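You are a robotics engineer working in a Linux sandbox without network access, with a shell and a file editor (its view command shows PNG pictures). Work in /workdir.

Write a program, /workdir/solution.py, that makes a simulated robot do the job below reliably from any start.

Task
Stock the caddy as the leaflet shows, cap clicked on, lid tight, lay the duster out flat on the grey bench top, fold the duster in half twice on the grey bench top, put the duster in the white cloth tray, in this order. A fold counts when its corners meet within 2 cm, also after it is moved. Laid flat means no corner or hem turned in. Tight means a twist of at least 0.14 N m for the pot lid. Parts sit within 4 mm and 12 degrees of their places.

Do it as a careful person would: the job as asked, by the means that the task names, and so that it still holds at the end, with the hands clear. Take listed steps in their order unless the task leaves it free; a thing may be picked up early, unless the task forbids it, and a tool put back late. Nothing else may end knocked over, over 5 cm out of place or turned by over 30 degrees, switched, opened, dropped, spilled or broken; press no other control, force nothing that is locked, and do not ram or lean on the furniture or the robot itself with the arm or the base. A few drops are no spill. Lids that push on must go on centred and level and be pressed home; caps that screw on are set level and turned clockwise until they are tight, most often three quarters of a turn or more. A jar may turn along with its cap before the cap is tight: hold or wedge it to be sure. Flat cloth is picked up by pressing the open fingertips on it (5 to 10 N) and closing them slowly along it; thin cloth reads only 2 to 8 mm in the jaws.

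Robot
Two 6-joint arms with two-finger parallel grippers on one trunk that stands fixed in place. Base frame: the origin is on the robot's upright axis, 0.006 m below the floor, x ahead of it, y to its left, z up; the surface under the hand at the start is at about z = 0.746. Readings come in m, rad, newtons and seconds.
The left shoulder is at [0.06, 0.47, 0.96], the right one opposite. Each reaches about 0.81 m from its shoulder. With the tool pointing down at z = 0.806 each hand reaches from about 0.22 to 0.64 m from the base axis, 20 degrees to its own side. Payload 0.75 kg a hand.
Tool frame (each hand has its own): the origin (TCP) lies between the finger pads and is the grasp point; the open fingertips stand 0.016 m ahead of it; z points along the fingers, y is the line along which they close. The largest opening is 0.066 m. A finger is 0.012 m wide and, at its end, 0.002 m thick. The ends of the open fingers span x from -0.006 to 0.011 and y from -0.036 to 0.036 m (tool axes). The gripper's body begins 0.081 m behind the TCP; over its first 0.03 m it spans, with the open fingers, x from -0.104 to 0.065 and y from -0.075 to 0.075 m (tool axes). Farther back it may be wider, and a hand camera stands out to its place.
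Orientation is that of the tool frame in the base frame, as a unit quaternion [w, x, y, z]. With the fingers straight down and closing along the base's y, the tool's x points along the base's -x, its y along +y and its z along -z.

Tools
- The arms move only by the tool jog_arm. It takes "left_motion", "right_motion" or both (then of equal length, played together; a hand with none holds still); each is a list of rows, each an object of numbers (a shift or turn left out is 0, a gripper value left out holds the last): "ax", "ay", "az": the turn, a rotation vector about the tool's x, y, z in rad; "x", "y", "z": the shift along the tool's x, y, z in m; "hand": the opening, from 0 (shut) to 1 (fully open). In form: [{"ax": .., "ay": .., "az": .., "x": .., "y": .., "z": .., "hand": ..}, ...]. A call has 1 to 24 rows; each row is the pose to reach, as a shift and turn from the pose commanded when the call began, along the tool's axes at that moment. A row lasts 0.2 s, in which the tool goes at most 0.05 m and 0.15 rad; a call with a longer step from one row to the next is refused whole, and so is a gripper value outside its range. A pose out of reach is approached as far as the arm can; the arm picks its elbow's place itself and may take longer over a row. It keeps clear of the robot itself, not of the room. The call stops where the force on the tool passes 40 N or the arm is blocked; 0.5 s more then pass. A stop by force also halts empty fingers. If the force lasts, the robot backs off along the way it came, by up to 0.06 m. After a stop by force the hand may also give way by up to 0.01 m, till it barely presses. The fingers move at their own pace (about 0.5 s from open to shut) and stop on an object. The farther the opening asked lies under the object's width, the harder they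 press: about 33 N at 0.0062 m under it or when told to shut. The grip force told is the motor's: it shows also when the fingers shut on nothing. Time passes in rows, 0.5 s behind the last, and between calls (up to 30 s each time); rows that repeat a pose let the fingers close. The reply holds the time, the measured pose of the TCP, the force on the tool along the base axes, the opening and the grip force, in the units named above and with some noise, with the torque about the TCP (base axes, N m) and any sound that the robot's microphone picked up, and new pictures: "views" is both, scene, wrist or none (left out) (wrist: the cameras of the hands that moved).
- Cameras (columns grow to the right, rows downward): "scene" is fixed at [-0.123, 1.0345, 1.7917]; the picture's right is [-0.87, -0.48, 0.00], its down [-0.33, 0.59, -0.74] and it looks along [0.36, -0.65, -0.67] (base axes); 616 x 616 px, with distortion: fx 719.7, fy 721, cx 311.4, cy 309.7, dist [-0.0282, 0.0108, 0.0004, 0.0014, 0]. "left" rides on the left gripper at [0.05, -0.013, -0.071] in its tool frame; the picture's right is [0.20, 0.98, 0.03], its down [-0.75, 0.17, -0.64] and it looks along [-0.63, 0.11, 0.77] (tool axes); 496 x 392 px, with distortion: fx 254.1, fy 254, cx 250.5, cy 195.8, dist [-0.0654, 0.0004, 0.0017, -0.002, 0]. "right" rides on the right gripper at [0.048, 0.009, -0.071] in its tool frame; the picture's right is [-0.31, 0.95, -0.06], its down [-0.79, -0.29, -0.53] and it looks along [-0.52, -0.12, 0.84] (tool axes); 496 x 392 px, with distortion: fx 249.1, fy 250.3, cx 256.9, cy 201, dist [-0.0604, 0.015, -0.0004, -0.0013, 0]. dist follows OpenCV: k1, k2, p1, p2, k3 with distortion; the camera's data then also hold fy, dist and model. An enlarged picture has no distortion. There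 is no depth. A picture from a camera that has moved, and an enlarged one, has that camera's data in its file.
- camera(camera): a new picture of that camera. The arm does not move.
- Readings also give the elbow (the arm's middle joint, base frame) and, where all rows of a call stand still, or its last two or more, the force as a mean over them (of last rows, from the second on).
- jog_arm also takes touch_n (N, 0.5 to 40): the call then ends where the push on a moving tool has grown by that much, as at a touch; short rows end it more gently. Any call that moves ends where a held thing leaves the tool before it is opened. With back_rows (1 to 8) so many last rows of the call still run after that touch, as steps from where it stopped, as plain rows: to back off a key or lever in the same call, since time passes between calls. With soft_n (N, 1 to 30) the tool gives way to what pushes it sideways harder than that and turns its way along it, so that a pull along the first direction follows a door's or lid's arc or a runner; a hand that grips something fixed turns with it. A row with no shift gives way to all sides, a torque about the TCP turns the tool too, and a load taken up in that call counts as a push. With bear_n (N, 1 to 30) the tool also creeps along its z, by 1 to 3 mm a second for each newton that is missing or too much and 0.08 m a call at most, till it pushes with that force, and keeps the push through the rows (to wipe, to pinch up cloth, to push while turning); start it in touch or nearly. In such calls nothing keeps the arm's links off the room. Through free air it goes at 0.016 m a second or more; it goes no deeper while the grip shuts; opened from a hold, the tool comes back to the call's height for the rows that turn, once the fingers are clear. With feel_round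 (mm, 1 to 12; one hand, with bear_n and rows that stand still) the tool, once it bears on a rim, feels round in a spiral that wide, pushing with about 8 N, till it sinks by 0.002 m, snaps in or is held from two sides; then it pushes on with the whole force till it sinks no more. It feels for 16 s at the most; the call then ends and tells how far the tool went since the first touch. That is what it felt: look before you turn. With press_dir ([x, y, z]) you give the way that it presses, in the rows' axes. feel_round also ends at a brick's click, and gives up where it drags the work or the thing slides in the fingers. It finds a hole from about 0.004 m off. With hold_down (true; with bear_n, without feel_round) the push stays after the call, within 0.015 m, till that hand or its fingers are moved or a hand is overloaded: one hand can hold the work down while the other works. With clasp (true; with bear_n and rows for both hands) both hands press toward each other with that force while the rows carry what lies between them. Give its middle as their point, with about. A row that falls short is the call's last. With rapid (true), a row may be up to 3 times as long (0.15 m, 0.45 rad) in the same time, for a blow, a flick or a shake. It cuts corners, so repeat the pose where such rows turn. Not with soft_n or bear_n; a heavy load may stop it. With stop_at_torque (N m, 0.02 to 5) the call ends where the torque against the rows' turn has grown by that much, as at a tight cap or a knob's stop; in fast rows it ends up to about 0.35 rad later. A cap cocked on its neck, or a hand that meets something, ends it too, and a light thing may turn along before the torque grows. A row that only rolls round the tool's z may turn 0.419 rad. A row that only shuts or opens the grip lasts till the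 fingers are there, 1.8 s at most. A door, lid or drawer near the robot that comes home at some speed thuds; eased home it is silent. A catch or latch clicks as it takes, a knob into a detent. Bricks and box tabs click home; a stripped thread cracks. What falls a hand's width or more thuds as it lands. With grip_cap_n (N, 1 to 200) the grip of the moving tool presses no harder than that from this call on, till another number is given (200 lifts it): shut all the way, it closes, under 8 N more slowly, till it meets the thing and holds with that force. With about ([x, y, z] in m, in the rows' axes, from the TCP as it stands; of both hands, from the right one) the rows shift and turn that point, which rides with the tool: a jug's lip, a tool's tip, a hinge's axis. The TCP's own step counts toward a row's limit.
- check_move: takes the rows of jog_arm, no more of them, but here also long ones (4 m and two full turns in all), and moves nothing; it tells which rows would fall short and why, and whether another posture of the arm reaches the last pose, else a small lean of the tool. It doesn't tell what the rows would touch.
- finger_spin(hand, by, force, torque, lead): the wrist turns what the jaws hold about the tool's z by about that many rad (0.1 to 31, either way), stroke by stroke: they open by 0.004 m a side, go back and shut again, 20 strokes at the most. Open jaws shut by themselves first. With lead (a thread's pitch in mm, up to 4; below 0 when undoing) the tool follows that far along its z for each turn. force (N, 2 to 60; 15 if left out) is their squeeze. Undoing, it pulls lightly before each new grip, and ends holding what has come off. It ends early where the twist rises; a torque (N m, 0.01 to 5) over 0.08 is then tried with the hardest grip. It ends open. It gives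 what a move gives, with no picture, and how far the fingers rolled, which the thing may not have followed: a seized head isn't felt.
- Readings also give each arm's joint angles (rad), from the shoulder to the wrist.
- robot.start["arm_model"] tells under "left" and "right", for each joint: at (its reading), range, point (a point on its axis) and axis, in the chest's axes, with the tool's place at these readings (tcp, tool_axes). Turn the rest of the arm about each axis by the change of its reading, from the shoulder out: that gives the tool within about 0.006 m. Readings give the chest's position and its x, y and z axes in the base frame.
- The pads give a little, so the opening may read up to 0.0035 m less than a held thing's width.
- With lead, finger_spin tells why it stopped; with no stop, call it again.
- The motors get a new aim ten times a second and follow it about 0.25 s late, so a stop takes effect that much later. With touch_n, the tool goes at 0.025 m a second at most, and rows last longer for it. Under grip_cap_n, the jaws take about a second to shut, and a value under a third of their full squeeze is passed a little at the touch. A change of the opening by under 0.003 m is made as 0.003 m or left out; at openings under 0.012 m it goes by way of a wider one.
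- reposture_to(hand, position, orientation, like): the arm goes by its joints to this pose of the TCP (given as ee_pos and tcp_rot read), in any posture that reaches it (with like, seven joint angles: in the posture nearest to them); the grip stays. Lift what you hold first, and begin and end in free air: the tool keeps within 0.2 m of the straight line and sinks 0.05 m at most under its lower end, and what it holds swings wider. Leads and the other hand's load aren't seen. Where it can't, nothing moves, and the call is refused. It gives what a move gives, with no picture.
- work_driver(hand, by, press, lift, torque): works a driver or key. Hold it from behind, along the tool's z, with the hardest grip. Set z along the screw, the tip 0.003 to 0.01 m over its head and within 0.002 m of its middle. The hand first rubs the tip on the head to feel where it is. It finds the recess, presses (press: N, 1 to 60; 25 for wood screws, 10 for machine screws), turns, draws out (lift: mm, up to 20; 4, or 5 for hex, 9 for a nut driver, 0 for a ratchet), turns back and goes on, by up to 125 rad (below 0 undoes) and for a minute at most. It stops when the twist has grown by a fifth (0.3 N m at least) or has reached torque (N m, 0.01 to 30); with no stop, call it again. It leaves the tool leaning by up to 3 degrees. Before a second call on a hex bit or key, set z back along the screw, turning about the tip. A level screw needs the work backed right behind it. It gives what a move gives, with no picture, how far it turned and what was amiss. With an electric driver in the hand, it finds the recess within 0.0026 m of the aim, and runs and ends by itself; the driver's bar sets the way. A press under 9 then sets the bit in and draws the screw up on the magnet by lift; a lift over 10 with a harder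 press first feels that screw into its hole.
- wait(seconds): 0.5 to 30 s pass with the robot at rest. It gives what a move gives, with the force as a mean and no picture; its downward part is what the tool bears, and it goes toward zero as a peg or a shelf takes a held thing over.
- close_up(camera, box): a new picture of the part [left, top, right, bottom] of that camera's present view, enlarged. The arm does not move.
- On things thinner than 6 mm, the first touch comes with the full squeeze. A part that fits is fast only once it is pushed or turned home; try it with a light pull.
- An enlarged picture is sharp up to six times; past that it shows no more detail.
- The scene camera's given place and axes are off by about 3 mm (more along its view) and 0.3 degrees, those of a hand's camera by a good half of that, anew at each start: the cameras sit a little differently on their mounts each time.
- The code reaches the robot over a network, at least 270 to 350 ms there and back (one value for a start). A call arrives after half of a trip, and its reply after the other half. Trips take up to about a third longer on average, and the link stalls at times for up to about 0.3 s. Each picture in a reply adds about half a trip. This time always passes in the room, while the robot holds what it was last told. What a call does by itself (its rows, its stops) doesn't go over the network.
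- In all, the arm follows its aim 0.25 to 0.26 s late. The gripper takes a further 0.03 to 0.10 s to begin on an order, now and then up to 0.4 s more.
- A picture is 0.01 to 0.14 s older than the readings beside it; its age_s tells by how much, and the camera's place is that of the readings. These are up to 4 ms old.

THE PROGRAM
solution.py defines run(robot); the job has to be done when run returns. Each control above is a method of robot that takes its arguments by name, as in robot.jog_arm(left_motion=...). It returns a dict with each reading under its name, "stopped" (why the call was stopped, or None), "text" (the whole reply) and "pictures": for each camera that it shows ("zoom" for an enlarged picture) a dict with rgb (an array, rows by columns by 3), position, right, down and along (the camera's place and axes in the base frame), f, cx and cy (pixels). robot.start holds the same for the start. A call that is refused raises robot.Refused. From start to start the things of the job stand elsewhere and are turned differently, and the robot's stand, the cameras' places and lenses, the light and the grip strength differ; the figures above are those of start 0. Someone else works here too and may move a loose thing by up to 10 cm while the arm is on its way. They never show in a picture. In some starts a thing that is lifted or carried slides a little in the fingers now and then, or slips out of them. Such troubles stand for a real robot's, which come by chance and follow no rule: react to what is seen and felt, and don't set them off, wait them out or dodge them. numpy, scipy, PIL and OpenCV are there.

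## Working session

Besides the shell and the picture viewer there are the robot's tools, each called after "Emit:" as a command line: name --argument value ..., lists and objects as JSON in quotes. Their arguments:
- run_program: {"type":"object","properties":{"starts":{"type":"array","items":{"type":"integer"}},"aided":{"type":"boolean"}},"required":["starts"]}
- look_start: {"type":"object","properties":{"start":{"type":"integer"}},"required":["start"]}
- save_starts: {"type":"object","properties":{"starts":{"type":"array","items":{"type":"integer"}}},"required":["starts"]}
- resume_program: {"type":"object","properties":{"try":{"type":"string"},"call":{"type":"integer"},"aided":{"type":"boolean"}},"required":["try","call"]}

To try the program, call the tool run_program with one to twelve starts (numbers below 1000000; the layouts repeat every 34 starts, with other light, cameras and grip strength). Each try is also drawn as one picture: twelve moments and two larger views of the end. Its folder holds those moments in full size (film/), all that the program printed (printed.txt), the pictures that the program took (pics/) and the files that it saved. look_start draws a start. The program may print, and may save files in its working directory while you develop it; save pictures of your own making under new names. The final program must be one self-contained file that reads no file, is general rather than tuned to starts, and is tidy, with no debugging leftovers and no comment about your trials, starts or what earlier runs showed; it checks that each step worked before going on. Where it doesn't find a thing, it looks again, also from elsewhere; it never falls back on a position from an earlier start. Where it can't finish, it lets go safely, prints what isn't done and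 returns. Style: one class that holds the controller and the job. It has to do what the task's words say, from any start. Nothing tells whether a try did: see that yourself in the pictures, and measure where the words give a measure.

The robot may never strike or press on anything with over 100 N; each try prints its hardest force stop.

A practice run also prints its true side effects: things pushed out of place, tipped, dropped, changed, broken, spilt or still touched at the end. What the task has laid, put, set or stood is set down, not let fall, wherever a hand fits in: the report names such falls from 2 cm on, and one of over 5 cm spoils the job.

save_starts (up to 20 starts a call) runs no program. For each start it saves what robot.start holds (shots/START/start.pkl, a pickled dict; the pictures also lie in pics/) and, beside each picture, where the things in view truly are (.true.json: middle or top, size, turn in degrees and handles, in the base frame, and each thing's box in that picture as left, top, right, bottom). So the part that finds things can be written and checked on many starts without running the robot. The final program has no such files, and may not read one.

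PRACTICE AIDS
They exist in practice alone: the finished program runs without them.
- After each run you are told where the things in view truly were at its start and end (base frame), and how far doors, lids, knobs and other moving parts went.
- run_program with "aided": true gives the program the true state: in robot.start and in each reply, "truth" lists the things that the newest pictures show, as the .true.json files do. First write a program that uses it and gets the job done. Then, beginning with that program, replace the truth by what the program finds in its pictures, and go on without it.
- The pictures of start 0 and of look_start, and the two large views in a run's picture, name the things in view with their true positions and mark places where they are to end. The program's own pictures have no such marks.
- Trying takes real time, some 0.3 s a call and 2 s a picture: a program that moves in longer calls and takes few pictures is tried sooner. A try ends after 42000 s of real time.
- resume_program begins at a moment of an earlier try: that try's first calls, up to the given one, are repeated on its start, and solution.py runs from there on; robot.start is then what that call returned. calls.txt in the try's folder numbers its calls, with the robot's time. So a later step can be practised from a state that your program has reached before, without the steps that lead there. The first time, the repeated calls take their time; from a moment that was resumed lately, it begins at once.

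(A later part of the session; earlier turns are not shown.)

```bash
cd /workdir && sed -n 1,260p src/70_cloth.py
```

```text
    # ------------------------------------------------------------ room for the duster

    def towed(self, name, shift):
        """Where the caddy comes to stand when it is towed by the can or the pot's lid; it swings in behind them."""
        hitch, caddy = self.seat(name)[:3, 3], self.place["caddy"]
        swerve = wrap(bearing(shift) - bearing(hitch - caddy[:3, 3])) * (1 - np.exp(-length(shift) / 0.14))
        return shifted(hinge(about_z(swerve), hitch) @ caddy, shift)

    def towing(self, name, shift):
        """How to tow the caddy by the can or the pot's lid: (tool pose, opening) or None."""
        hand, here, skip = self.stocker, self.place["caddy"], (name, SEATS[name][0])
        holds = [self.best_hold(hand, (name, grip_of(TOW_AT[name], lean)), skip) for lean in LEANS]
        self.move_caddy(self.towed(name, shift))
        options = [(ease + later - 0.5 * np.arccos(-tool[2, 2]), tool, width) for ease, tool, width in filter(None, holds)
                   for later in [self.ease(hand, shifted(tool, shift), width, skip)] if later is not None
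                   and joint_room(self.posture(hand, shifted(tool, shift + TOW_LAG * unit(shift)))) > -0.06
                   and np.abs(self.posture(hand, tool) - self.posture(hand, shifted(tool, shift))).max() < 1.3]
        self.move_caddy(here)
        return max(options, key=lambda option: option[0])[1:] if options else None

    def tow_caddy(self, name, shift, tool, width):
        hand, before = self.stocker, self.seat(name)[:3, 3]
        if self.caddy_home is None:
            self.caddy_home = self.place["caddy"]
        self.travel(hand, self.posture(hand, shifted(tool, 0.085 * UP)), width)
        self.track_caddy(self.look(hand, self.caddy_corners()))
        tool = shifted(tool, self.seat(name)[:3, 3] - before)
        self.approach(hand, tool, (0.01, 0.0))
        self.close_on(hand, name, self.seat(name))
        self.held[hand] = None
        self.lost["caddy"] = self.place["caddy"][:3, 3]
        self.slide(hand, shifted(tool, shift + TOW_LAG * unit(shift)), 0.01, touching=True)
        self.note('towed', name, shift, (self.tool(hand) - shifted(tool, shift))[:3, 3] * 1000, self.force(hand))  #D
        self.move_caddy(self.towed(name, shift))
        self.slide(hand, self.tool(hand), touching=True)
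        self.set_jaws(hand, width)
        self.slide(hand, self.within_reach(hand, self.tool(hand)[:3, :3], self.tips(hand)[:3, 3] + 0.09 * UP, True))
        self.refind_caddy()
        del self.lost["caddy"]
        self.note('   now', self.place["caddy"][:3, 3], [(n, self.true(n)['centre'][2], self.true(n)['tilt'], self.true(n)['yaw']) for n in ('can', 'oil', 'cap', 'lid', 'pot', 'caddy') if self.true(n)])  #D

    def tows(self, room=0.03):
        """The tows that leave the caddy some room from the bench's edges and the other things: (part to hold, shift)."""
        others = set(self.place) - {"caddy", "duster", *self.seated}
        hitches = ["can"] * ("can" in self.seated) + ["lid"] * bool(self.lid_turn)

        def gaps(caddy):
            edge = even_ring(self.caddy_corners(caddy)[:4], 0.02)
            return np.array([self.bench_margin(edge).min(), *(distance_to(thing, self.place[thing], edge).min() for thing in others)])

        least = np.clip(gaps(self.place["caddy"]) - 0.005, 0.008, room)
        for name, way in itertools.product(hitches, np.arange(-5, 6) * 0.15):
            for far in np.arange(0.04, 0.33, 0.03):
                shift = far * np.sign(HOLES[SEATS[name][0]][0]) * heading(bearing(self.place["caddy"][:, 0]) + way)
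                if (gaps(self.towed(name, shift)) < least).any():
                    break
                yield name, shift

    def tow_toward(self, astray, room=0.03):
        """Tow the caddy to where it is least astray, if that is much better than where it stands."""
        tows = sorted((tow for tow in self.tows(room) if astray(self.towed(*tow)) < astray(self.place["caddy"]) - 0.02),
                      key=lambda tow: astray(self.towed(*tow)))
        tow = next(((*tow, *towing) for tow in tows[:20] for towing in [self.towing(*tow)] if towing), None)
        if tow:
            self.tow_caddy(*tow)

    def draw_near(self, name):
        """Tow the caddy so that a part's seat comes into easier reach."""
        spot = carry(inverse(self.place["caddy"]), self.seat(name)[:3, 3])
        self.tow_toward(lambda caddy: abs(length(flat(carry(caddy, spot) - SHOULDER[self.stocker])) - 0.6))

    def choose_site(self, tows):
        """Choose where the duster is to lie flat; gives the tow that makes room for it there, or None."""
        sites = np.array([pose(about_z(yaw), spot) for yaw in np.arange(-3, 4) * 0.1
                          for spot in level_grid(np.array([0.44, -0.02, self.level]), 0.15, 0.015).reshape(-1, 3)
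                          if abs(spot[0] - 0.44) < 0.07])

        def placed(points):
            return np.vstack(points) @ sites[:, :3, :3].transpose(0, 2, 1) + sites[:, None, :3, 3] + 0.003 * UP

        def crowding(name, frame, points, enough):
            gaps = distance_to(name, frame, points.reshape(-1, 3)).reshape(len(sites), -1).min(1)
            return np.maximum(enough - gaps, 0) ** 2 + 4 * np.maximum(0.025 - gaps, 0) ** 2

        rims = placed([even_ring(box_corners(size)[:4], 0.0447) + 0.02 * (size[0] > size[1]) * EX
                       for size in (DUSTER_SIZE, DUSTER_SIZE[[1, 0, 2]], 0.4 * DUSTER_SIZE)])
        laid = placed([even_ring(box_corners(DUSTER_SIZE + 0.016 * EX)[:4], 0.024) - 0.014 * EX])
        fingers, wrists = (placed([(x, SENSE[hand] * y, 0) for x in (-0.09, -0.035, 0.02, 0.075) for hand in HANDS]) for y in (0.215, 0.25))
        reach = length(flat(placed([(0.11, -0.145 * SENSE[hand], 0) for hand in HANDS]) - list(SHOULDER.values()))).max(1)
        crowded = (sum(weight * crowding(name, self.place[name], points, enough)
                       for weight, points, enough in ((0.6, rims, 0.06), (0.6, fingers, 0.06), (5, laid, 0.025))
                       for name in ("tray", "rest", "leaflet") if name in self.place)
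                   + 2 * np.maximum(0.035 - self.bench_margin(rims).min(1), 0) ** 2 + 0.5 * np.maximum(reach - 0.58, 0) ** 2
                   + 3 * np.maximum(0.265 - rims[..., 0].min(1), 0) ** 2)
        options = []
        for name, shift in [("can", np.zeros(3)), *tows]:
            caddy = self.towed(name, shift)
            total = crowded + 0.6 * crowding("caddy", caddy, rims, 0.11) + 0.6 * crowding("caddy", caddy, wrists, 0.1)
            cost = 0.0004 * shift.any() + 0.002 * length(shift) + 0.001 * length(caddy[:3, 0] - self.place["caddy"][:3, 0])
            options.append((total.min() + cost, name, shift, sites[total.argmin()]))
        for cost, name, shift, self.site in sorted(options, key=lambda option: option[0]):
            self.note('site', cost * 1e3, shift, self.site[:3, 3], bearing(self.site[:, 0]))  #D
            if not shift.any():
                return None
            towing = self.towing(name, shift)
            if towing:
                return name, shift, *towing

    def clear_site(self):
        """Choose where the duster is to be spread, and draw the caddy aside while it is in the way."""
        self.park(self.caddy_corners())
        self.find_tray()
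        for left in range(3, -1, -1):
            tow = self.choose_site(self.tows() if left else ())
            if not tow:
                return
            self.tow_caddy(*tow)

    def return_caddy(self):
        """Draw the caddy back to where it stood before it was towed."""
        if self.caddy_home is not None:
            home = self.caddy_corners(self.caddy_home)
            self.refind_caddy()
            for _ in range(3):
                self.tow_toward(lambda caddy: length(self.caddy_corners(caddy) - home).mean(), 0.019)

    # ------------------------------------------------------------ handling cloth

    def cloth_chart(self, views, grid):
        """For places on the bench: 1 where the duster shows, -1 where a view shows bare ground, else 0."""
        cloth, bare = 0.0, 0.0
        for view in views:
            share, (_, saturation, value) = tint(view, "cloth").copy(), cv2.split(view["hsv"])
            for name in {"rest", "oil", "rod", "brush"} & set(self.place):
                hull = cv2.convexHull(project(view, self.extent(name, margin=0.004)).clip(-9999, 9999).astype(np.int32))
                cv2.fillConvexPoly(share, hull * (np.abs(hull).max() < 9999), 0)
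            pixels, printed = project(view, grid), self.on_leaflet(view, grid.reshape(-1, 3)).reshape(grid.shape[:-1])
            cloth = np.maximum(cloth, sample(share, pixels) * ~printed)
            bare = np.maximum(bare, sample(cv2.erode(ramp(value, 0.64, 0.76) * ramp(saturation, 0.28, 0.18), np.ones((3, 3))), pixels))
        return cloth * (self.bench_margin(grid) > -0.04) * (1 - bare) - bare

    def see_duster(self):
        """The duster's rim on the bench, as both hands' cameras see it from above; each sees what the other's fingers hide."""
        for half in (0.3, 0.45, 0.45, 0.3):
            centre, goals = flat(self.place["duster"][:3, 3]) + self.level * UP, {}
            apart = 0.125 if self.hangs and not self.pulls else 0.08
            for hand, aside in zip(HANDS, centre + [(-0.135, apart, 0.0), (0.015, -apart, 0.0)]):
                q = self.outlook(hand, aside, 0.4, SENSE[hand] * np.pi / 2 - bearing(aside - SHOULDER[hand]))
                goals[hand] = self.resting_posture(hand) if q is None else q
            self.go(goals, dict.fromkeys(HANDS, OPENING))
            views, grid = [self.look(hand) for hand in HANDS], level_grid(centre, half, 0.0015)
            rim = rim_of(np.maximum(self.cloth_chart(views, grid + 0.002 * UP), 0), grid)
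            if rim is not None:
                self.place["duster"] = pose(self.place["duster"][:3, :3], (rim.min(0) + rim.max(0)) / 2)
                if length(self.place["duster"][:3, 3] - centre) < 0.08:
                    self.cloth_note(views, rim)  #D
                    return rim
        raise RuntimeError("the duster was not found")

    def tips(self, hand):
        """The pose of the fingertips."""
        return self.tool(hand) @ pose(np.eye(3), TIPS)

    def next_posture(self, hand, tips, last):
        """The posture a step from the last that has the fingertips at a pose, turned from it as little as the joints allow."""
        def misfit(q):
            return six_of(inverse(tips) @ self.tool(hand, q) @ pose(np.eye(3), TIPS)) * np.repeat([1.0, 100.0], 3)

        q, last = self.posture(hand, tips @ pose(np.eye(3), -TIPS)), np.clip(last, *SWEEP_RANGE)
        low, high = np.clip([last - 0.3, last + 0.3], *SWEEP_RANGE)
        return q if ((low < q) & (q < high)).all() else least_squares(misfit, last, bounds=(low, high), ftol=1e-4).x

    def joint_rows(self, rows):
        """The joint paths that take the fingertips through rows of stances."""
        paths = {hand: [] for hand in rows[0]}
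        for stances, (hand, path) in itertools.product(rows, paths.items()):
            path.append(self.next_posture(hand, stances[hand], [self.q[hand], *path][-1]))
        return paths

    def sweep_rows(self, stops, step):
        """The stances, row by row, that take the fingertips of one or both hands in step through some poses."""
        stops = [{hand: self.tips(hand) for hand in stops[0]}, *stops]
        moves = np.array([[six_of(inverse(a[hand]) @ b[hand]) for hand in a] for a, b in zip(stops, stops[1:])])
        rows = np.r_[0, np.cumsum(np.maximum(length(moves[..., :3]) / 0.12, length(moves[..., 3:]) / step).max(1) + 1e-6)]
        parts = np.interp(self.eased(rows[-1]) * rows[-1], rows, range(len(rows)))
        return [{hand: between(stops[i][hand], stops[i + 1][hand], part - i) for hand in stops[0]}
                for part in parts for i in [min(int(part), len(moves) - 1)]]

    def sweep(self, stops, step=0.02, widths=None, touching=True):
        self.follow(self.joint_rows(self.sweep_rows(stops, step)), widths, touching)

    def stances(self, hand, spot, ways, moves=(), width=0.05):
        """Poses of fingertips that stand level round a spot, close along one of some ways and can make some moves.

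        Gives (merit, the pose and those that it moves to), the best first.
        """
        options = []
        for way, flip, lean in itertools.product(np.atleast_2d(ways), (-1, 1), np.arange(-6, 7) * 0.14):
            path = [move @ pose(pointing_down(bearing(way) + flip * np.pi / 2, lean), spot) for move in (np.eye(4), *moves)]
            tools = [tips @ pose(np.eye(3), -TIPS) for tips in path]
            eases = list(itertools.takewhile(lambda ease: ease is not None, (self.ease(hand, tool, width, ()) for tool in tools)))
            if len(eases) == len(tools) and np.abs(np.diff([self.posture(hand, tool) for tool in tools], axis=0)).max(initial=0) < 2.6:
                options.append((np.mean(eases) - 0.6 * abs(lean) - 0.3 * SENSE[hand] * path[0][1, 0], path))
        return sorted(options, key=lambda option: -option[0])

    def postures(self, stances):
        return {hand: self.posture(hand, tips @ pose(np.eye(3), -TIPS)) for hand, tips in stances.items()}

    def pair_up(self, options):
        """The best stances of both hands that keep them apart: (merit, poses) or None."""
        for pair in sorted(itertools.product(*options.values()), key=lambda pair: -pair[0][0] - pair[1][0])[:400]:
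            stops = [dict(zip(options, stop)) for stop in zip(pair[0][1], pair[1][1])]
            if all(self.hand_gap(self.postures(stop)) > 0.025 for stop in stops):
                return pair[0][0] + pair[1][0], stops[0]
        return None

    def press(self, rows, widths, force):
        """Take the fingertips through rows of stances and openings while they bear on the bench."""
        aims = {hand: self.lead(hand, path) + [self.strain(hand, q, force * ramp(i, -1, 1)) for i, q in enumerate(path)]
                for hand, path in self.joint_rows(rows).items()}
        self.play(aims, dict.fromkeys(aims, widths))

    def stroke(self, stances, widths, force, outward=None):
        """Move the fingertips along the cloth: both alike, or the outward one while the other stays."""
        self.press([self.raised(stances, 0.0, outward, width / 2) for width in widths], widths, force)

    def holds_cloth(self, hand):
        return 0.00125 < self.width(hand) < 0.02 and self.now[hand + "_grasp_force"] > 1.2

    def check_hold(self, hands):
        if not all(map(self.holds_cloth, hands)):
            raise RuntimeError("the duster slipped out of the fingers")

    @staticmethod
    def raised(stances, height, moves=None, part=1.0):
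        return {hand: shifted(tips, height * UP + part * (moves or {}).get(hand, 0.0)) for hand, tips in stances.items()}

    def standby(self, hand):
        """A posture that leaves the site to the other arm."""
        return self.resting_posture(hand, away_from=carry(self.site, box_corners((0.3, 0.36, 0.3))))

    def hover_over(self, stances, width, beside=False):
        """Go to some poses of the fingertips; a hand that goes alone sends the other away, unless it is to work beside it."""
        goals = {hand: self.posture(hand, self.within_reach(hand, tips[:3, :3], tips[:3, 3])) for hand, tips in stances.items()}
        goals.update({hand: self.standby(hand) for hand in HANDS if hand not in stances and not beside})
        self.go(goals, dict.fromkeys(stances, width))

    def take_aim(self, stances, rim):
        """Come over some stances and correct them by how each hand's own camera sees the duster's rim."""
        self.hover_over(self.raised(stances, 0.03, {hand: tips[:3, 2] for hand, tips in stances.items()}, -0.1), OPENING)
        edges, aimed = [(rim[::2] + 0.002 * UP, unit(np.roll(rim, -3, 0) - np.roll(rim, 3, 0))[::2], "cloth")], {}
        for hand, tips in stances.items():
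            view = self.look(hand)
            frame = fit_pose([view], lambda eye: edges, np.eye(4), [0, 0, 0, 0.004, 0.004, 0], (0.016, 0.012, 0.008))[0]
            grid = level_grid(tips[:3, 3], 0.012, 0.003)
            self.note('aim', hand, frame[:2, 3] * 1000, sample(tint(view, "cloth"), project(view, grid)).mean()); self.draw(view, lambda eye: edges, frame, 'aim')  #D
            if sample(tint(view, "cloth"), project(view, grid)).mean() < 0.3:
                raise RuntimeError("the duster is not where it was")
            aimed[hand] = frame @ tips
```

```bash
cd /workdir && sed -n 236,325p src/60_stock.py; cat src/30_control.py
```

```text
    def fit_load(self, views, name, guess, pivot):
        """The pose of a held part, which may have slid or swung between the pads: (score, pose).

        A swing that shows a bar end on is doubted, since the fingers' edges fit so small an outline.
        """
        def see_through(frames):
            return (name in BARS) * self.see_through(views[0], frames)

        outline, spread = outline_of(name, True), [0.015, 0.05, 0.05 * (name in BARS), 0.002, 0.0012, 0.003]
        rolls = (0.0, np.pi / 6) if name == "rod" else (0.0,)
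        options = [polish(views, outline, guess @ pose(about_z(roll), 0), spread, pivot) for roll in rolls]
        slides = np.array([guess @ shifted(hinge(about_y(pitch), pivot), [x, 0, z]) for pitch, x, z in itertools.product(
            sorted(np.arange(-14, 15) * 0.06, key=abs), np.arange(-3, 4) * 0.003, np.arange(-6, 7) * 0.003)])
        askew = np.min([length(np.cross(unit(slides[:, :3, 3] - view["eye"]), slides[:, :3, 2])) for view in views], 0)
        doubts = 0.04 + (name in BARS) * (0.15 * ramp(askew, 0.25, 0.15) + 0.06 * length(slides[:, :3, 2] - guess[:3, 2]))
        best = (np.mean([agreement(view, outline, slides, 0.002) for view in views], 0) - doubts - see_through(slides)).argmax()
        score, frame = polish(views, outline, slides[best], spread, pivot)
        options.append((score - doubts[best], frame))
        return max(((score - see_through(frame), frame) for score, frame in options), key=lambda entry: entry[0])

    def stretched(self, hand, spot, slack):
        """The tool pose with the fingertips on a spot, or a little short of it, that strains the arm least; or None."""
        outward = bearing(spot - SHOULDER[hand])
        options = [(min(room, 0.02) - 0.01 * lean - 10 * short, tool)
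                   for short in np.arange(0, slack, 0.002) for lean in np.arange(0, 1.01, 0.02)
                   for tips in [spot + 0.002 * np.sin(lean) * UP - short * heading(outward)]
                   for tool in [pose(pointing_down(outward, lean), tips) @ pose(np.eye(3), -TIPS)]
                   for room in [joint_room(self.posture(hand, tool))] if room > -0.065]
        return max(options, key=lambda option: option[0], default=(0, None))[1]

    def drag(self, name, way):
        """Draw a low thing that can't be taken along the bench, with the fingertips on its top."""
        top = self.extent(name).mean(0) + (RADIUS[name] if name in BARS else HEIGHT[name] / 2) * UP
        hand = self.nearer_hand(top)
        tool, end = (self.stretched(hand, spot, 0.7 * RADIUS[name]) for spot in (top, top + way))
        if name not in (*BARS, "lid") or top[2] > self.level + 0.05 or tool is None or end is None:
            self.lost[name] = self.place.pop(name)[:3, 3] * UP + flat(top)
            raise RuntimeError(f"the {name} is out of reach")
        self.travel(hand, self.posture(hand, shifted(tool, 0.04 * UP)), 0.0)
        self.approach(hand, tool, (0.015,))
        for gap in (0.011, 0.007, 0.003):
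            if self.force(hand)[2] < 9:
                self.slide(hand, shifted(tool, gap * UP), touching=True)
        higher = (self.tool(hand) - tool)[2, 3] * (self.force(hand)[2] >= 9) * UP
        self.lost[name] = self.place.pop(name)[:3, 3] * UP + flat(top) + way
        for parts in (np.zeros(3), np.linspace(0, 1, 12)):
            path = [self.posture(hand, shifted(between(tool, end, part), higher)) for part in parts]
            self.play({hand: self.lead(hand, path) + self.strain(hand, path[0], 3.5)})
            self.note('dragged', name, (self.tool(hand) - tool)[:3, 3] * 1000, self.force(hand), self.q[hand]); self.snap('drag', top)  #D
        self.slide(hand, shifted(end, 0.05 * UP))

    def fetch_bar(self, name):
        """Take a bar by its side, if possible with the hand that passes it on."""
        grips = [(20 * lower + 0.5 * abs(abs(lean) - 1.57) + 90 * ahead, grip_of(LOW_GRIP_AT[name] - lower, lean, ahead))
                 for lower in (0.0, 0.01, 0.02) for lean in (1.57, 1.35, 1.85, 2.15, -1.57, -1.85)
                 for ahead in (-0.004, -0.001, 0.0025)]
        frames = [self.place[name], self.place[name] @ pose(about_y(np.pi), HEIGHT[name] * UP)][:1 if name == "brush" else 2]
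        for hand in (OTHER[self.stocker], self.stocker):
            options = []
            for frame in frames:
                self.place[name] = frame
                options += [(*option, frame) for option in [self.best_carry(hand, name, None, (), grips)] if option]
            if options:
                _, grip, self.place[name] = max(options, key=lambda option: option[0])
                self.note('grip', name, carry(inverse(grip), PADS) * 1000, grip[:3, 2])  #D
                return self.pick(hand, name, grip)
        middle, across = self.extent(name).mean(0), unit(np.cross(self.place[name][:3, 2], UP))
        self.drag(name, 0.03 * max((across, -across), key=lambda way: min(
            self.bench_margin(middle + 0.02 * way) - 0.03,
            *(distance_to(other, frame, middle + 0.02 * way) for other, frame in self.place.items() if other != name))))

    def fetch(self, name):
        """Take a round part into the stocking hand, or else so that it can be put within its reach."""
        grips = [(0.12 * rank, grip_of(GRIP_AT[name], lean)) for rank, lean in enumerate(LEANS)]
        option = self.best_carry(self.stocker, name, self.seat(name), ("caddy", SEATS[name][0]), grips[:-1])
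        if option:
            return self.pick(self.stocker, name, option[1])
        grips += [(1.2 + 100 * ahead, grip_of(min(GRIP_AT[name] + 0.007, HEIGHT[name] - 0.5 * ahead), lean, ahead))
                  for ahead in (0.003, 0.006, 0.008, 0.01, 0.012) for lean in (0.85, 0.92, 0.98, 1.01)]
        for hand in (self.stocker, OTHER[self.stocker]):
            possible = [entry for entry in grips if self.best_hold(hand, (name, entry[1]))]
            for goal in self.waysides(name, self.place[name][:3, 3], hand):
                option = self.best_carry(hand, name, goal, (), possible)
                if option:
                    self.note('far grip', name, carry(inverse(option[1]), TIPS) * 1000)  #D
                    self.pick(hand, name, option[1])
                    return self.put_aside(hand)
        spot = self.place[name][:3, 3]
        hand = self.nearer_hand(spot)

class Job:
    """The controller of both arms and the job that they do."""

    def __init__(self, robot):
        self.robot = robot
        self.now = dict(robot.start)
        pictures = robot.start["pictures"]
        self.wide = dict(pictures)
        self.grey = {kind: np.full(3, 155.0) for kind in itertools.product(pictures, (False, True))}
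        self.scene_frame = camera_pose(pictures["scene"])
        self.q = {hand: self.read_joints(hand) for hand in HANDS}
        self.aim = {hand: self.q[hand] - GRAVITY_LAG for hand in HANDS}
        self.going = {hand: np.zeros(6) for hand in HANDS}
        self.sag = {hand: GRAVITY_LAG for hand in HANDS}
        self.stand = {hand: np.eye(4) for hand in HANDS}
        self.zero = {hand: np.zeros(6) for hand in HANDS}
        self.mount = {hand: inverse(self.tool(hand)) @ camera_pose(pictures[hand]) for hand in HANDS}
        self.told_mount = dict(self.mount)
        self.level = BENCH_HEIGHT
        self.bench = None
        self.place = {}
        self.seated = []
        self.held = {hand: None for hand in HANDS}
        self.lost = {}
        self.refuted = []
        self.mishaps = 0
        self.clicked = False
        self.lid_turn = 0.0
        self.stocker = "left"
        self.caddy_home = None
        self.site = None
        self.hem = None
        self.folds = 0
        self.hangs = 0
        self.repeats = 0
        self.pulls = 0
        self.ply = 0.0019
        self.random = np.random.default_rng(0)

    # ------------------------------------------------------------ readings

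    def call(self, control, **arguments):
        reply = getattr(self.robot, control)(**arguments)
        self.now.update(reply)
        self.clicked |= any("heard" in line and ("snap" in line or "click" in line) for line in reply["text"].splitlines())
        for hand in HANDS:
            if hand + "_ee_pos" in reply:
                self.q[hand] = self.read_joints(hand)
        return reply

    def read_joints(self, hand):
        """The joint readings, sharpened by the tool's position, which is told more finely."""
        q = np.array(self.now[hand + "_joint angles"])[JOINTS]
        rates = joint_rates(hand, q)[3:]
        miss = np.array(self.now[hand + "_ee_pos"]) - forward(hand, q)[:3, 3]
        return q + rates.T @ np.linalg.solve(rates @ rates.T + 0.1 * np.eye(3), miss)

    @staticmethod
    def sharpen(hand, q, tool):
        """The joint readings near q that give this reading of the tool's pose."""
        weights = np.repeat([0.3, 1.0], 3)
        here = inverse(forward(hand, q))
        rates = np.array([six_of(here @ forward(hand, q + 1e-5 * step)) for step in np.eye(6)]) * weights / 1e-5
        return q + np.linalg.solve(rates @ rates.T + 1e-4 * np.eye(6), rates @ (six_of(here @ tool) * weights))

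    def tool(self, hand, q=None):
        """Where the tool truly is, now or at these joint readings."""
        return self.stand[hand] @ forward(hand, (self.q[hand] if q is None else q) + self.zero[hand])

    def posture(self, hand, tool):
        """The joint readings at which the tool truly has this pose."""
        return backward(hand, inverse(self.stand[hand]) @ tool) - self.zero[hand]

    def width(self, hand):
        return self.now[hand + "_grip_width"]

    def force(self, hand):
        return np.array(self.now[hand + "_wrist_force"])

    # ------------------------------------------------------------ motion

    def lead(self, hand, path):
        """Aims that run ahead of a joint path by what gravity and friction will hold each joint back."""
        anchor, aims = self.q[hand], []
        for q in path:
            moved = ((q - anchor) * self.going[hand] > 0) | (np.abs(q - anchor) > 0.35 * FRICTION_LAG)
            self.going[hand] = np.where(moved, np.sign(q - anchor), self.going[hand])
            anchor = np.where(moved, q, anchor)
            aims.append(q - self.sag[hand] + self.going[hand] * FRICTION_LAG)
        return np.array(aims)

    def strain(self, hand, q, force):
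        """How far the aims must lie beyond a posture for the fingers to push straight down."""
        return -force * joint_rates(hand, q + self.zero[hand], PADS)[5] / STIFFNESS

    def play(self, aims, widths=None, **options):
        """Send joint aims for one or both arms as rows; gives the last reply."""
        aims = {hand: np.clip(path, JOINT_LOW - JOINT_SPARE, JOINT_HIGH + JOINT_SPARE) for hand, path in aims.items()}
        count = max(len(path) for path in aims.values())
        frames = {hand: [forward(hand, q) for q in [self.aim[hand], *path] + [path[-1]] * (count - len(path))]
                  for hand, path in aims.items()}
        rows = {hand: [] for hand in aims}
        for i in range(count):
            steps = [six_of(inverse(path[i]) @ path[i + 1]) for path in frames.values()]
            longest = max(max(length(step[:3]) / 0.148, length(step[3:]) / 0.049) for step in steps)
            pieces = int(longest / (3 if options.get("rapid") else 1)) + 1
            for hand, path in frames.items():
                opening = (widths or {}).get(hand)
                opening = opening if opening is None else np.broadcast_to(opening, count)[i]
                rows[hand] += [(between(path[i], path[i + 1], (k + 1) / pieces), opening) for k in range(pieces)]
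        origin = {hand: path[0] for hand, path in frames.items()}
        total = len(next(iter(rows.values())))
        for chunk in np.array_split(np.arange(total), -(-total // 24)):
            motions = {}
            for hand in aims:
                motions[hand + "_motion"] = [self.row(inverse(origin[hand]) @ rows[hand][i][0], rows[hand][i][1])
                                             for i in chunk]
                origin[hand] = rows[hand][chunk[-1]][0]
            reply = self.call("jog_arm", **motions, **options)
            reply["whole"] = not reply["stopped"] and "out of reach" not in reply["text"]
            if not reply["whole"]:
                break
        for hand, path in aims.items():
            self.aim[hand] = np.array(path[-1])
            if not reply["whole"]:
                self.aim[hand], self.sag[hand], self.going[hand] = self.q[hand], GRAVITY_LAG, np.zeros(6)
        return reply

    @staticmethod
    def row(step, opening=None):
        row = dict(zip(("ax", "ay", "az", "x", "y", "z"), map(float, six_of(step))))
        if opening is not None:
            row["hand"] = float(np.clip(opening / OPENING, 0, 1))
        return row

    def follow(self, paths, widths=None, touching=False, **options):
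        """Move one or both arms along joint paths; in free air, learn how far they sag."""
        if any(q[1] > JOINT_HIGH[1] + 0.1 or q[2] < JOINT_LOW[2] - 0.2 for path in paths.values() for q in path):
            raise RuntimeError("a way leads out of reach")
        reply = self.play({hand: self.lead(hand, path) for hand, path in paths.items()}, widths, **options)
        if reply["stopped"] or "meet the other arm" in reply["text"]:
            raise RuntimeError(reply["stopped"] or "the arms are in each other's way")
        if reply["whole"] and not touching:
            for hand in paths:
                sag = self.q[hand] - self.aim[hand] + self.going[hand] * FRICTION_LAG
                self.sag[hand] = sag - 0.5 * np.clip(sag - self.sag[hand], -0.005, 0.005)
                if (np.abs(sag - GRAVITY_LAG) > 0.025 + 2 * GRAVITY_LAG).any():
                    self.note('RESYNC', hand, sag * 1000)  #D
                    self.aim[hand], self.sag[hand] = self.aim[hand] + sag - GRAVITY_LAG, GRAVITY_LAG

    @staticmethod
    def eased(rows):
        """The parts of a way that its rows reach, with a soft start and end."""
        steps = np.r_[0.5, np.ones(max(0, int(np.ceil(rows - 1.25)))), 0.55, 0.2]
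        return np.cumsum(steps) / steps.sum()

    def joint_path(self, hand, start, end, step=0.045):
        frames = [forward(hand, q) for q in np.linspace(start, end, 7)]
        moves = np.array([six_of(inverse(a) @ b) for a, b in zip(frames, frames[1:])])
        rows = max(6 * length(moves[:, :3]).max() / 0.14, 6 * length(moves[:, 3:]).max() / step,
                   np.abs(end - start).max() / 0.25)
        return [start + part * (end - start) for part in self.eased(rows)]

    def straight_path(self, hand, start, end, step=0.02):
        move = six_of(inverse(start) @ end)
        rows = max(length(move[:3]) / 0.12, length(move[3:]) / step)
        return [self.posture(hand, between(start, end, part)) for part in self.eased(rows)]

    def slide(self, hand, goal, step=0.02, width=None, touching=False):
        self.follow({hand: self.straight_path(hand, self.tool(hand), goal, step)}, {hand: width}, touching)

    def approach(self, hand, goal, gaps, way=-UP):
        """Near a pose by stages, so that the arm learns its lag without turning back."""
        for gap in gaps:
            self.slide(hand, shifted(goal, -gap * way), 0.012)
            miss = goal[:3, 3] - gap * way - self.tool(hand)[:3, 3]
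            if length(miss) > 0.018 or (miss @ way > 0.005 and -self.force(hand) @ way > 8):
                raise RuntimeError("something is in the hand's way")

    def set_jaws(self, hand, width):
        return self.play({hand: [self.aim[hand]]}, {hand: width})

    def stir(self, hand, radius):
        """Swing the fingertips once round by the wrist alone."""
        tool = forward(hand, self.aim[hand])
        wrist = carry(tool, -HAND_LENGTH * UP)
        swings = radius / (HAND_LENGTH + 0.03) * heading(np.arange(10) * 0.7 + 900 * radius)
        self.play({hand: [backward(hand, hinge(turn(way), wrist) @ tool) for way in swings] + [self.aim[hand]]})

    def push(self, hand, force):
        """Push straight down for a moment."""
        aim, strain = self.aim[hand], self.strain(hand, self.q[hand], force)
        parts = np.r_[np.linspace(0, 1, int(force / 3) + 2)[1:], 1, 1, 0.5, 0]
        self.play({hand: aim + np.outer(parts, strain)})
```

```bash
cd /workdir && cat src/35_plan.py && sed -n 1,140p src/10_head.py
```

```text
    # ------------------------------------------------------------ keeping clear

    def clearance(self, hand, q, width=OPENING, skip=(), load=None):
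        """How near an arm and its load come to the robot's platform, the bench and the things on it."""
        tool = self.tool(hand, q)
        points = carry(tool, hand_points(width))
        told = np.vstack([points, carry(forward(hand, q), hand_points(width))])
        platform = np.maximum(told[:, 0] - PLATFORM_EDGE, told[:, 2] - PLATFORM_TOP).min()
        load = load or self.held[hand]
        if load:
            points = np.vstack([points, carry(tool @ load[1], body_points(load[0]))])
            skip = (*skip, load[0])
        forearm = self.arm_spine(hand, q)[8:14]
        girth = np.r_[np.zeros(len(points)), np.full(len(forearm), 0.04)]
        points = np.vstack([points, forearm[:, :3]])
        gaps = [distance_to(name, frame, points) for name, frame in self.place.items() if name not in skip]
        if "bench" not in skip:
            gaps.append(points[:, 2] - self.level)
        return min((np.min(gaps, 0) - girth).min(), platform)

    def arm_gap(self, postures):
        left, right = (self.arm_spine(hand, postures[hand]) for hand in HANDS)
        return (length(left[:, None, :3] - right[:, :3]) - left[:, 3:] - right[:, 3]).min()

    def route(self, hand, goal):
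        """A joint path to a posture: straight if that is clear, else by way of raised ones."""
        start = self.q[hand]
        wanted = min(0.04, 0.8 * self.clearance(hand, start), 0.8 * self.clearance(hand, goal))

        def raised(q, height, drawn):
            tool = self.tool(hand, q)
            back = unit(flat(SHOULDER[hand] - tool[:3, 3])) * drawn
            lifted = shifted(tool, max(0.0, self.level + height - tool[2, 3]) * UP + back)
            return np.clip(self.posture(hand, lifted), JOINT_LOW, JOINT_HIGH)

        detours = [[]] + [[raised(start, height, 0.0), raised((start + goal) / 2, height, drawn),
                           raised(goal, height, 0.0)] for drawn in (0.0, 0.12) for height in (0.2, 0.28, 0.36)]
        options = []
        for detour in detours:
            stops = [start, *detour, goal]
            path = [q for a, b in zip(stops, stops[1:]) if np.abs(a - b).max() > 0.003
                    for q in self.joint_path(hand, a, b)] or [goal]
            options.append((min(self.clearance(hand, q) for q in path), path))
            if options[-1][0] >= wanted:
                break
        return max(options, key=lambda option: option[0])[1]

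    def make_room(self, hand, postures, watch=None):
        """Take the other arm away if it is near these postures or hides the points to watch."""
        other = OTHER[hand]
        near = min(self.arm_gap({hand: q, other: self.q[other]}) for q in postures) < 0.04
        if near or (watch is not None and self.hidden(other, self.q[other], watch) > 0):
            spines = np.vstack([self.arm_spine(hand, q)[:, :3] for q in postures])
            self.follow({other: self.route(other, self.resting_posture(other, watch, spines))})

    def travel(self, hand, goal, width=None):
        path = self.route(hand, goal)
        self.make_room(hand, path)
        self.follow({hand: path}, {hand: width})

    def park(self, points):
        """Take both arms out of the scene camera's way to some points."""
        goals = {hand: self.resting_posture(hand, points) for hand in HANDS}
        if any(np.abs(q - self.q[hand]).max() > 0.05 for hand, q in goals.items()):
            self.go(goals, {hand: OPENING for hand in HANDS if not self.held[hand]})

    def hand_gap(self, postures):
        """How near the hands and forearms come to each other."""
        points = hand_points(0.03)
        points = np.vstack([points[points[:, 2] < -0.05], points[points[:, 2] >= -0.05][::5]])
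        left, right = (np.vstack([carry(self.tool(hand, q), points), self.arm_spine(hand, q)[7:14, :3]])
                       for hand, q in {**self.q, **postures}.items())
        girth = np.r_[np.zeros(len(points)), np.full(7, 0.05)]
        return (length(left[:, None] - right) - girth[:, None] - girth).min()

    def go(self, goals, widths):
        """Take one or both arms to some postures; where they would meet, one waits or both swing outward."""
        routes, options = {hand: np.array([self.q[hand], *self.route(hand, q)]) for hand, q in goals.items()}, []
        wanted = min(0.03, self.hand_gap({}) - 0.002, self.hand_gap(goals) - 0.002)
        for outward, delay in itertools.product((0.0, 0.12, 0.25), (0, 4, -4, 10, -10, 24, -24)):
            paths = {}
            for hand, route in routes.items():
                swung = route - outward * np.outer(np.sin(np.linspace(0, np.pi, len(route))), np.eye(6)[0])
                clear = outward and min(self.clearance(hand, q, skip=("duster",)) for q in swung) > 0.005
                paths[hand] = [*[route[0]] * int(SENSE[hand] * delay), *(swung if clear else route)[1:]]
            options.append((min(self.hand_gap({hand: path[:row + 1][-1] for hand, path in paths.items()})
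                                for row in range(max(map(len, paths.values())))), paths))
            if options[-1][0] >= wanted:
                break
        if outward or delay: self.note('   go', outward, delay, options[0][0], options[-1][0])  #D
        self.follow(max(options, key=lambda option: option[0])[1], widths)

    def within_reach(self, hand, rotation, tips, level_jaws=False):
        """The pose with the fingertips at a place, leaned outward as far as the arm needs it."""
        tool = pose(rotation, tips - rotation @ TIPS)
        axis = np.cross(unit(flat(tips - SHOULDER[hand])), UP)
        if level_jaws:
            axis = rotation[:, 1] * np.sign(rotation[:, 1] @ axis)

        def strained(lean):
            q = self.posture(hand, hinge(turn(axis * lean), tips) @ tool)
            return q[1] > JOINT_HIGH[1] - 0.02 or q[2] < 0.68 or q[4] > 1.85

        lean = 0.0
        if strained(lean):
            for step in 0.6 * 0.5 ** np.arange(9):
                lean += step * strained(lean + step)
        return hinge(turn(axis * lean), tips) @ tool
"""Stock the mould care caddy, then spread, fold and put away the duster.

All lengths are in metres and all poses are 4 x 4 matrices.  The work frame is
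the base frame as the scene camera sees it; both arms are calibrated into it by
looking at the caddy, whose shape is known.
"""
import functools
import itertools

import cv2
import numpy as np
from scipy import ndimage
from scipy.optimize import least_squares

EX, EY, UP = np.eye(3)
HANDS = ("left", "right")
OTHER = {"left": "right", "right": "left"}

# The arms.  The left one counts its three rolling joints the other way round.
SENSE = {"left": -1.0, "right": 1.0}
SHOULDER = {"left": np.array([0.06, 0.47, 0.96]), "right": np.array([0.06, -0.47, 0.96])}
UPPER_ARM, FOREARM, HAND_LENGTH, ELBOW_SET = 0.30586, 0.3, 0.19975, 0.19595
JOINTS = [0, 1, 3, 4, 5, 6]
JOINT_LOW = np.array([-2.2, -1.2, 0.5, -2.85, 0.22, -2.85])
JOINT_HIGH = np.array([2.2, 1.14, 2.72, 2.85, 2.0, 2.85])
SWEEP_RANGE = np.array([[-2.2, -1.2, 0.6, -2.92, 0.15, -2.92], [2.2, 1.18, 2.79, 2.92, 2.03, 2.92]])
JOINT_SPARE = np.array([0.5, 0.075, 0.15, 0.18, 0.15, 0.18])
FRICTION_LAG = np.array([0.0025, 0.012, 0.0075, 0.005, 0.004, 0.0035])
GRAVITY_LAG = np.array([0.0, 0.01, 0.008, 0.0, 0.003, 0.0])
STIFFNESS = np.array([150.0, 265.0, 227.0, 78.0, 37.0, 10.0])
PLATFORM_EDGE, PLATFORM_TOP = 0.172, 0.885
OPENING = 0.066
TIP = 0.016
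TIPS = np.array([0.003, 0.0, TIP])
PADS = np.array([0.003, 0.0, 0.01])

# The things.  Each has its origin in the middle of its foot and z along its axis.
BENCH_HEIGHT = 0.74
BENCH_SIZE = (1.18, 0.68)
TRAY_SIZE, TRAY_FLOOR = (0.24, 0.19, 0.025), 0.004
DUSTER_SIZE = np.array([0.272, 0.354, 0.0])
DUSTER_AREA = DUSTER_SIZE[0] * DUSTER_SIZE[1]
HEM_INSET, END_INSET = 0.03, 0.02
ANY_WAY = np.array([[np.cos(angle), np.sin(angle), 0.0] for angle in np.arange(6) * np.pi / 6])
# Swings that set the hanging duster down: the hands' lead over the landing place, and their height less the duster's.
# The gentle one spreads it; the sharp ones also throw out a corner that is tucked under.
SWING = [(-0.086, -0.002), (-0.026, -0.002), (0.034, -0.002), (-0.002, -0.029), (-0.038, -0.057), (-0.064, -0.093),
         (-0.082, -0.115), (-0.094, -0.129)]
WHIPS = [[(-0.15, 0.0), (-0.075, -0.005), (-0.013, -0.003), (-0.092, -0.034), (-0.087, -0.105), (-0.115, -0.14)],
         [(-0.19, 0.0), (-0.1, 0.0), (0.0, 0.0), (-0.075, -0.06), (-0.11, -0.13), (-0.13, -0.16)],
         [(-0.16, 0.0), (-0.08, 0.0), (0.0, 0.0), (-0.07, -0.02), (-0.13, -0.12), (-0.16, -0.18)]]
# The hands' way down to a hem's place: how far back, how high, how much the duster hangs, the twist.
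ALOFT = (0.16, 0.36, 1.0, -0.15)
LAYING = [(0.14, 0.13, 1.0), (0.09, 0.08, 0.85, 0.18), (0.025, 0.055, 0.5, 0.18), (0.002, 0.028, 0.1, 0.25)]
# The stops of a hand that comes from the duster's side: the place of its lower fingertip (from a corner along that side,
# inward and up), its opening, how far it points ahead and down, and how far it has turned over.
ENTRY = np.array([(*spot, 0.05, -0.3, 0.68, 0.0) for spot in [
    (0.12, -0.027, 0.033), (0.12, -0.027, 0.012), (0.105, -0.027, 0.005), (0.105, -0.016, 0.004), (0.105, -0.006, 0.004),
    (0.105, 0.013, 0.004), (0.08, 0.023, 0.004), (END_INSET, 0.019, 0.003)]])
LEAVING = np.array([(0.0, 0.0, 0.0, 0.0), (0.0, 0.0, 0.0, 0.014), (0.0, 0.0, 0.0, 0.024), (0.0, -0.02, 0.01, 0.024),
                    (0.0, -0.04, 0.06, 0.024)]) @ np.eye(4, 7)
# For each fold: how far the hands point ahead, how far they draw the duster in as they lift it, and where they lay its
# end from the other one, to allow for the way that the layers creep when they are carried.
FOLDS = [(0.05, 0.05, np.array([-0.003, -0.002, 0.0])), (-0.15, 0.075, np.array([0.008, 0.0008, 0.0]))]
# The duster's rim with no, one and two folds: its least and most length and width, and its deepest dent.
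FOLDED = [((0.346, 0.2675), (0.374, 0.292), 0.0112), ((0.338, 0.118), (0.37, 0.147), 0.018), ((0.16, 0.122), (0.19, 0.156), 0.018)]
REST_SIZE = (0.08, 0.13, 0.012)
REST_PLATE, REST_RAIL, RAIL_AT = (0.08, 0.13, 0.004), (0.008, 0.13, 0.012), 0.028
LEAFLET_WIDTH = 0.42
LEAFLET_RISE = np.array([0.0, 0.146, 0.267])
CADDY_SIZE = (0.19, 0.096, 0.03)
BOXES = {"caddy": CADDY_SIZE, "tray": TRAY_SIZE, "rest": REST_SIZE, "duster": (0.19, 0.19, 0.055)}
HOLES = {"pot": (0.058, 0.018, 0.023), "oil": (-0.005, 0.018, 0.01485),
         "can": (-0.064, 0.018, 0.01835), "stone": (0.058, -0.031, 0.00935),
         "rod": (-0.005, -0.031, 0.00785), "brush": (-0.064, -0.031, 0.00835)}
RADIUS = {"can": 0.0175, "oil": 0.014, "pot": 0.022, "cap": 0.0175, "lid": 0.0235,
          "brush": 0.007, "rod": 0.006, "stone": 0.006}
HEIGHT = {"can": 0.101, "oil": 0.1, "pot": 0.052, "cap": 0.027, "lid": 0.0125,
          "brush": 0.112, "rod": 0.11, "stone": 0.1}
GRIP_AT = {"can": 0.064, "oil": 0.046, "pot": 0.037, "cap": 0.014, "lid": 0.009,
           "brush": 0.072, "rod": 0.086, "stone": 0.078}
TOW_AT, TOW_LAG = {"can": 0.054, "lid": 0.006}, 0.025
LOW_GRIP_AT = {"brush": 0.038, "rod": 0.048, "stone": 0.042}
# The parts in the leaflet's order: their hole, and the heights of their foot when it
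# is home, when it meets the rim and when it is clear of what it goes into or onto.
SEATS = {"can": ("can", 0.007, 0.03, 0.03), "oil": ("oil", 0.007, 0.03, 0.03),
         "pot": ("pot", 0.007, 0.03, 0.03), "cap": ("can", 0.087, 0.094, 0.108),
         "lid": ("pot", 0.0535, 0.059, 0.059), "brush": ("brush", 0.007, 0.03, 0.03),
         "rod": ("rod", 0.007, 0.03, 0.03), "stone": ("stone", 0.007, 0.03, 0.03)}
STANDING = ("leaflet", "duster", "tray", "rest", "lid", "cap", "can", "oil", "pot")
LEANS = (0.0, 0.2, -0.2, 0.35, -0.4, 0.5, 0.65, 0.8, 0.95)
# Coloured bands: radius, from, to, colour, whether the lower and the upper face have it too.
BANDS = {"can": [(0.0176, 0.025, 0.074, "green", False, False), (0.005, 0.101, 0.101, "any", False, True)],
         "oil": [(0.014, 0.001, 0.058, "orange", True, True)],
         "pot": [(0.017, 0.052, 0.052, "yellow", False, True)],
         "cap": [(0.0175, 0.0, 0.0265, "green", True, True)],
         "lid": [(0.0235, 0.0, 0.012, "red", True, True)]}
# The bars: number of sides, length of the sided part, its colour.
BARS = {"brush": (8, 0.08, "red"), "rod": (6, 0.11, "brass"), "stone": (4, 0.1, "slate")}
NOZZLE = [(0.0078, 0.069, 0.078, "black", True, True), (0.0017, 0.088, 0.1, "black", False, True)]
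POT_WALL = [(0.0216, 0.001, 0.036, "any", True, False)]
BRISTLES = [(0.0062, 0.086, 0.112, "brass", False, True)]
# Colours after white balance: hue and its tolerance in degrees, least saturation.
HUES = {"blue": (216, 26, 0.28), "green": (136, 32, 0.2), "red": (1, 22, 0.33),
        "orange": (28, 19, 0.38), "yellow": (42, 21, 0.21), "wood": (34, 24, 0.2), "brass": (42, 21, 0.56),
        "cloth": (38, 30, 0.3), "maroon": (325, 58, 0.17)}
LOOK_ALIKES = (("can", "cap"), ("oil", "pot", "rest", "rod"), ("pot", "duster"), ("lid", "brush"))


# ---------------------------------------------------------------- geometry

def unit(v):
    v = np.asarray(v, float)
    return v / (np.linalg.norm(v, axis=-1, keepdims=True) + 1e-12)


def length(v):
    return np.linalg.norm(v, axis=-1)


def flat(v):
    return np.asarray(v) * [1.0, 1.0, 0.0]


def bearing(v):
    return np.arctan2(v[1], v[0])


def heading(angle):
    return np.stack([np.cos(angle), np.sin(angle), np.zeros_like(angle, float)], -1)


def wrap(angle):
    return (angle + np.pi) % (2 * np.pi) - np.pi


def ramp(value, start, end):
    return np.clip((value - start) / (end - start), 0.0, 1.0)
```

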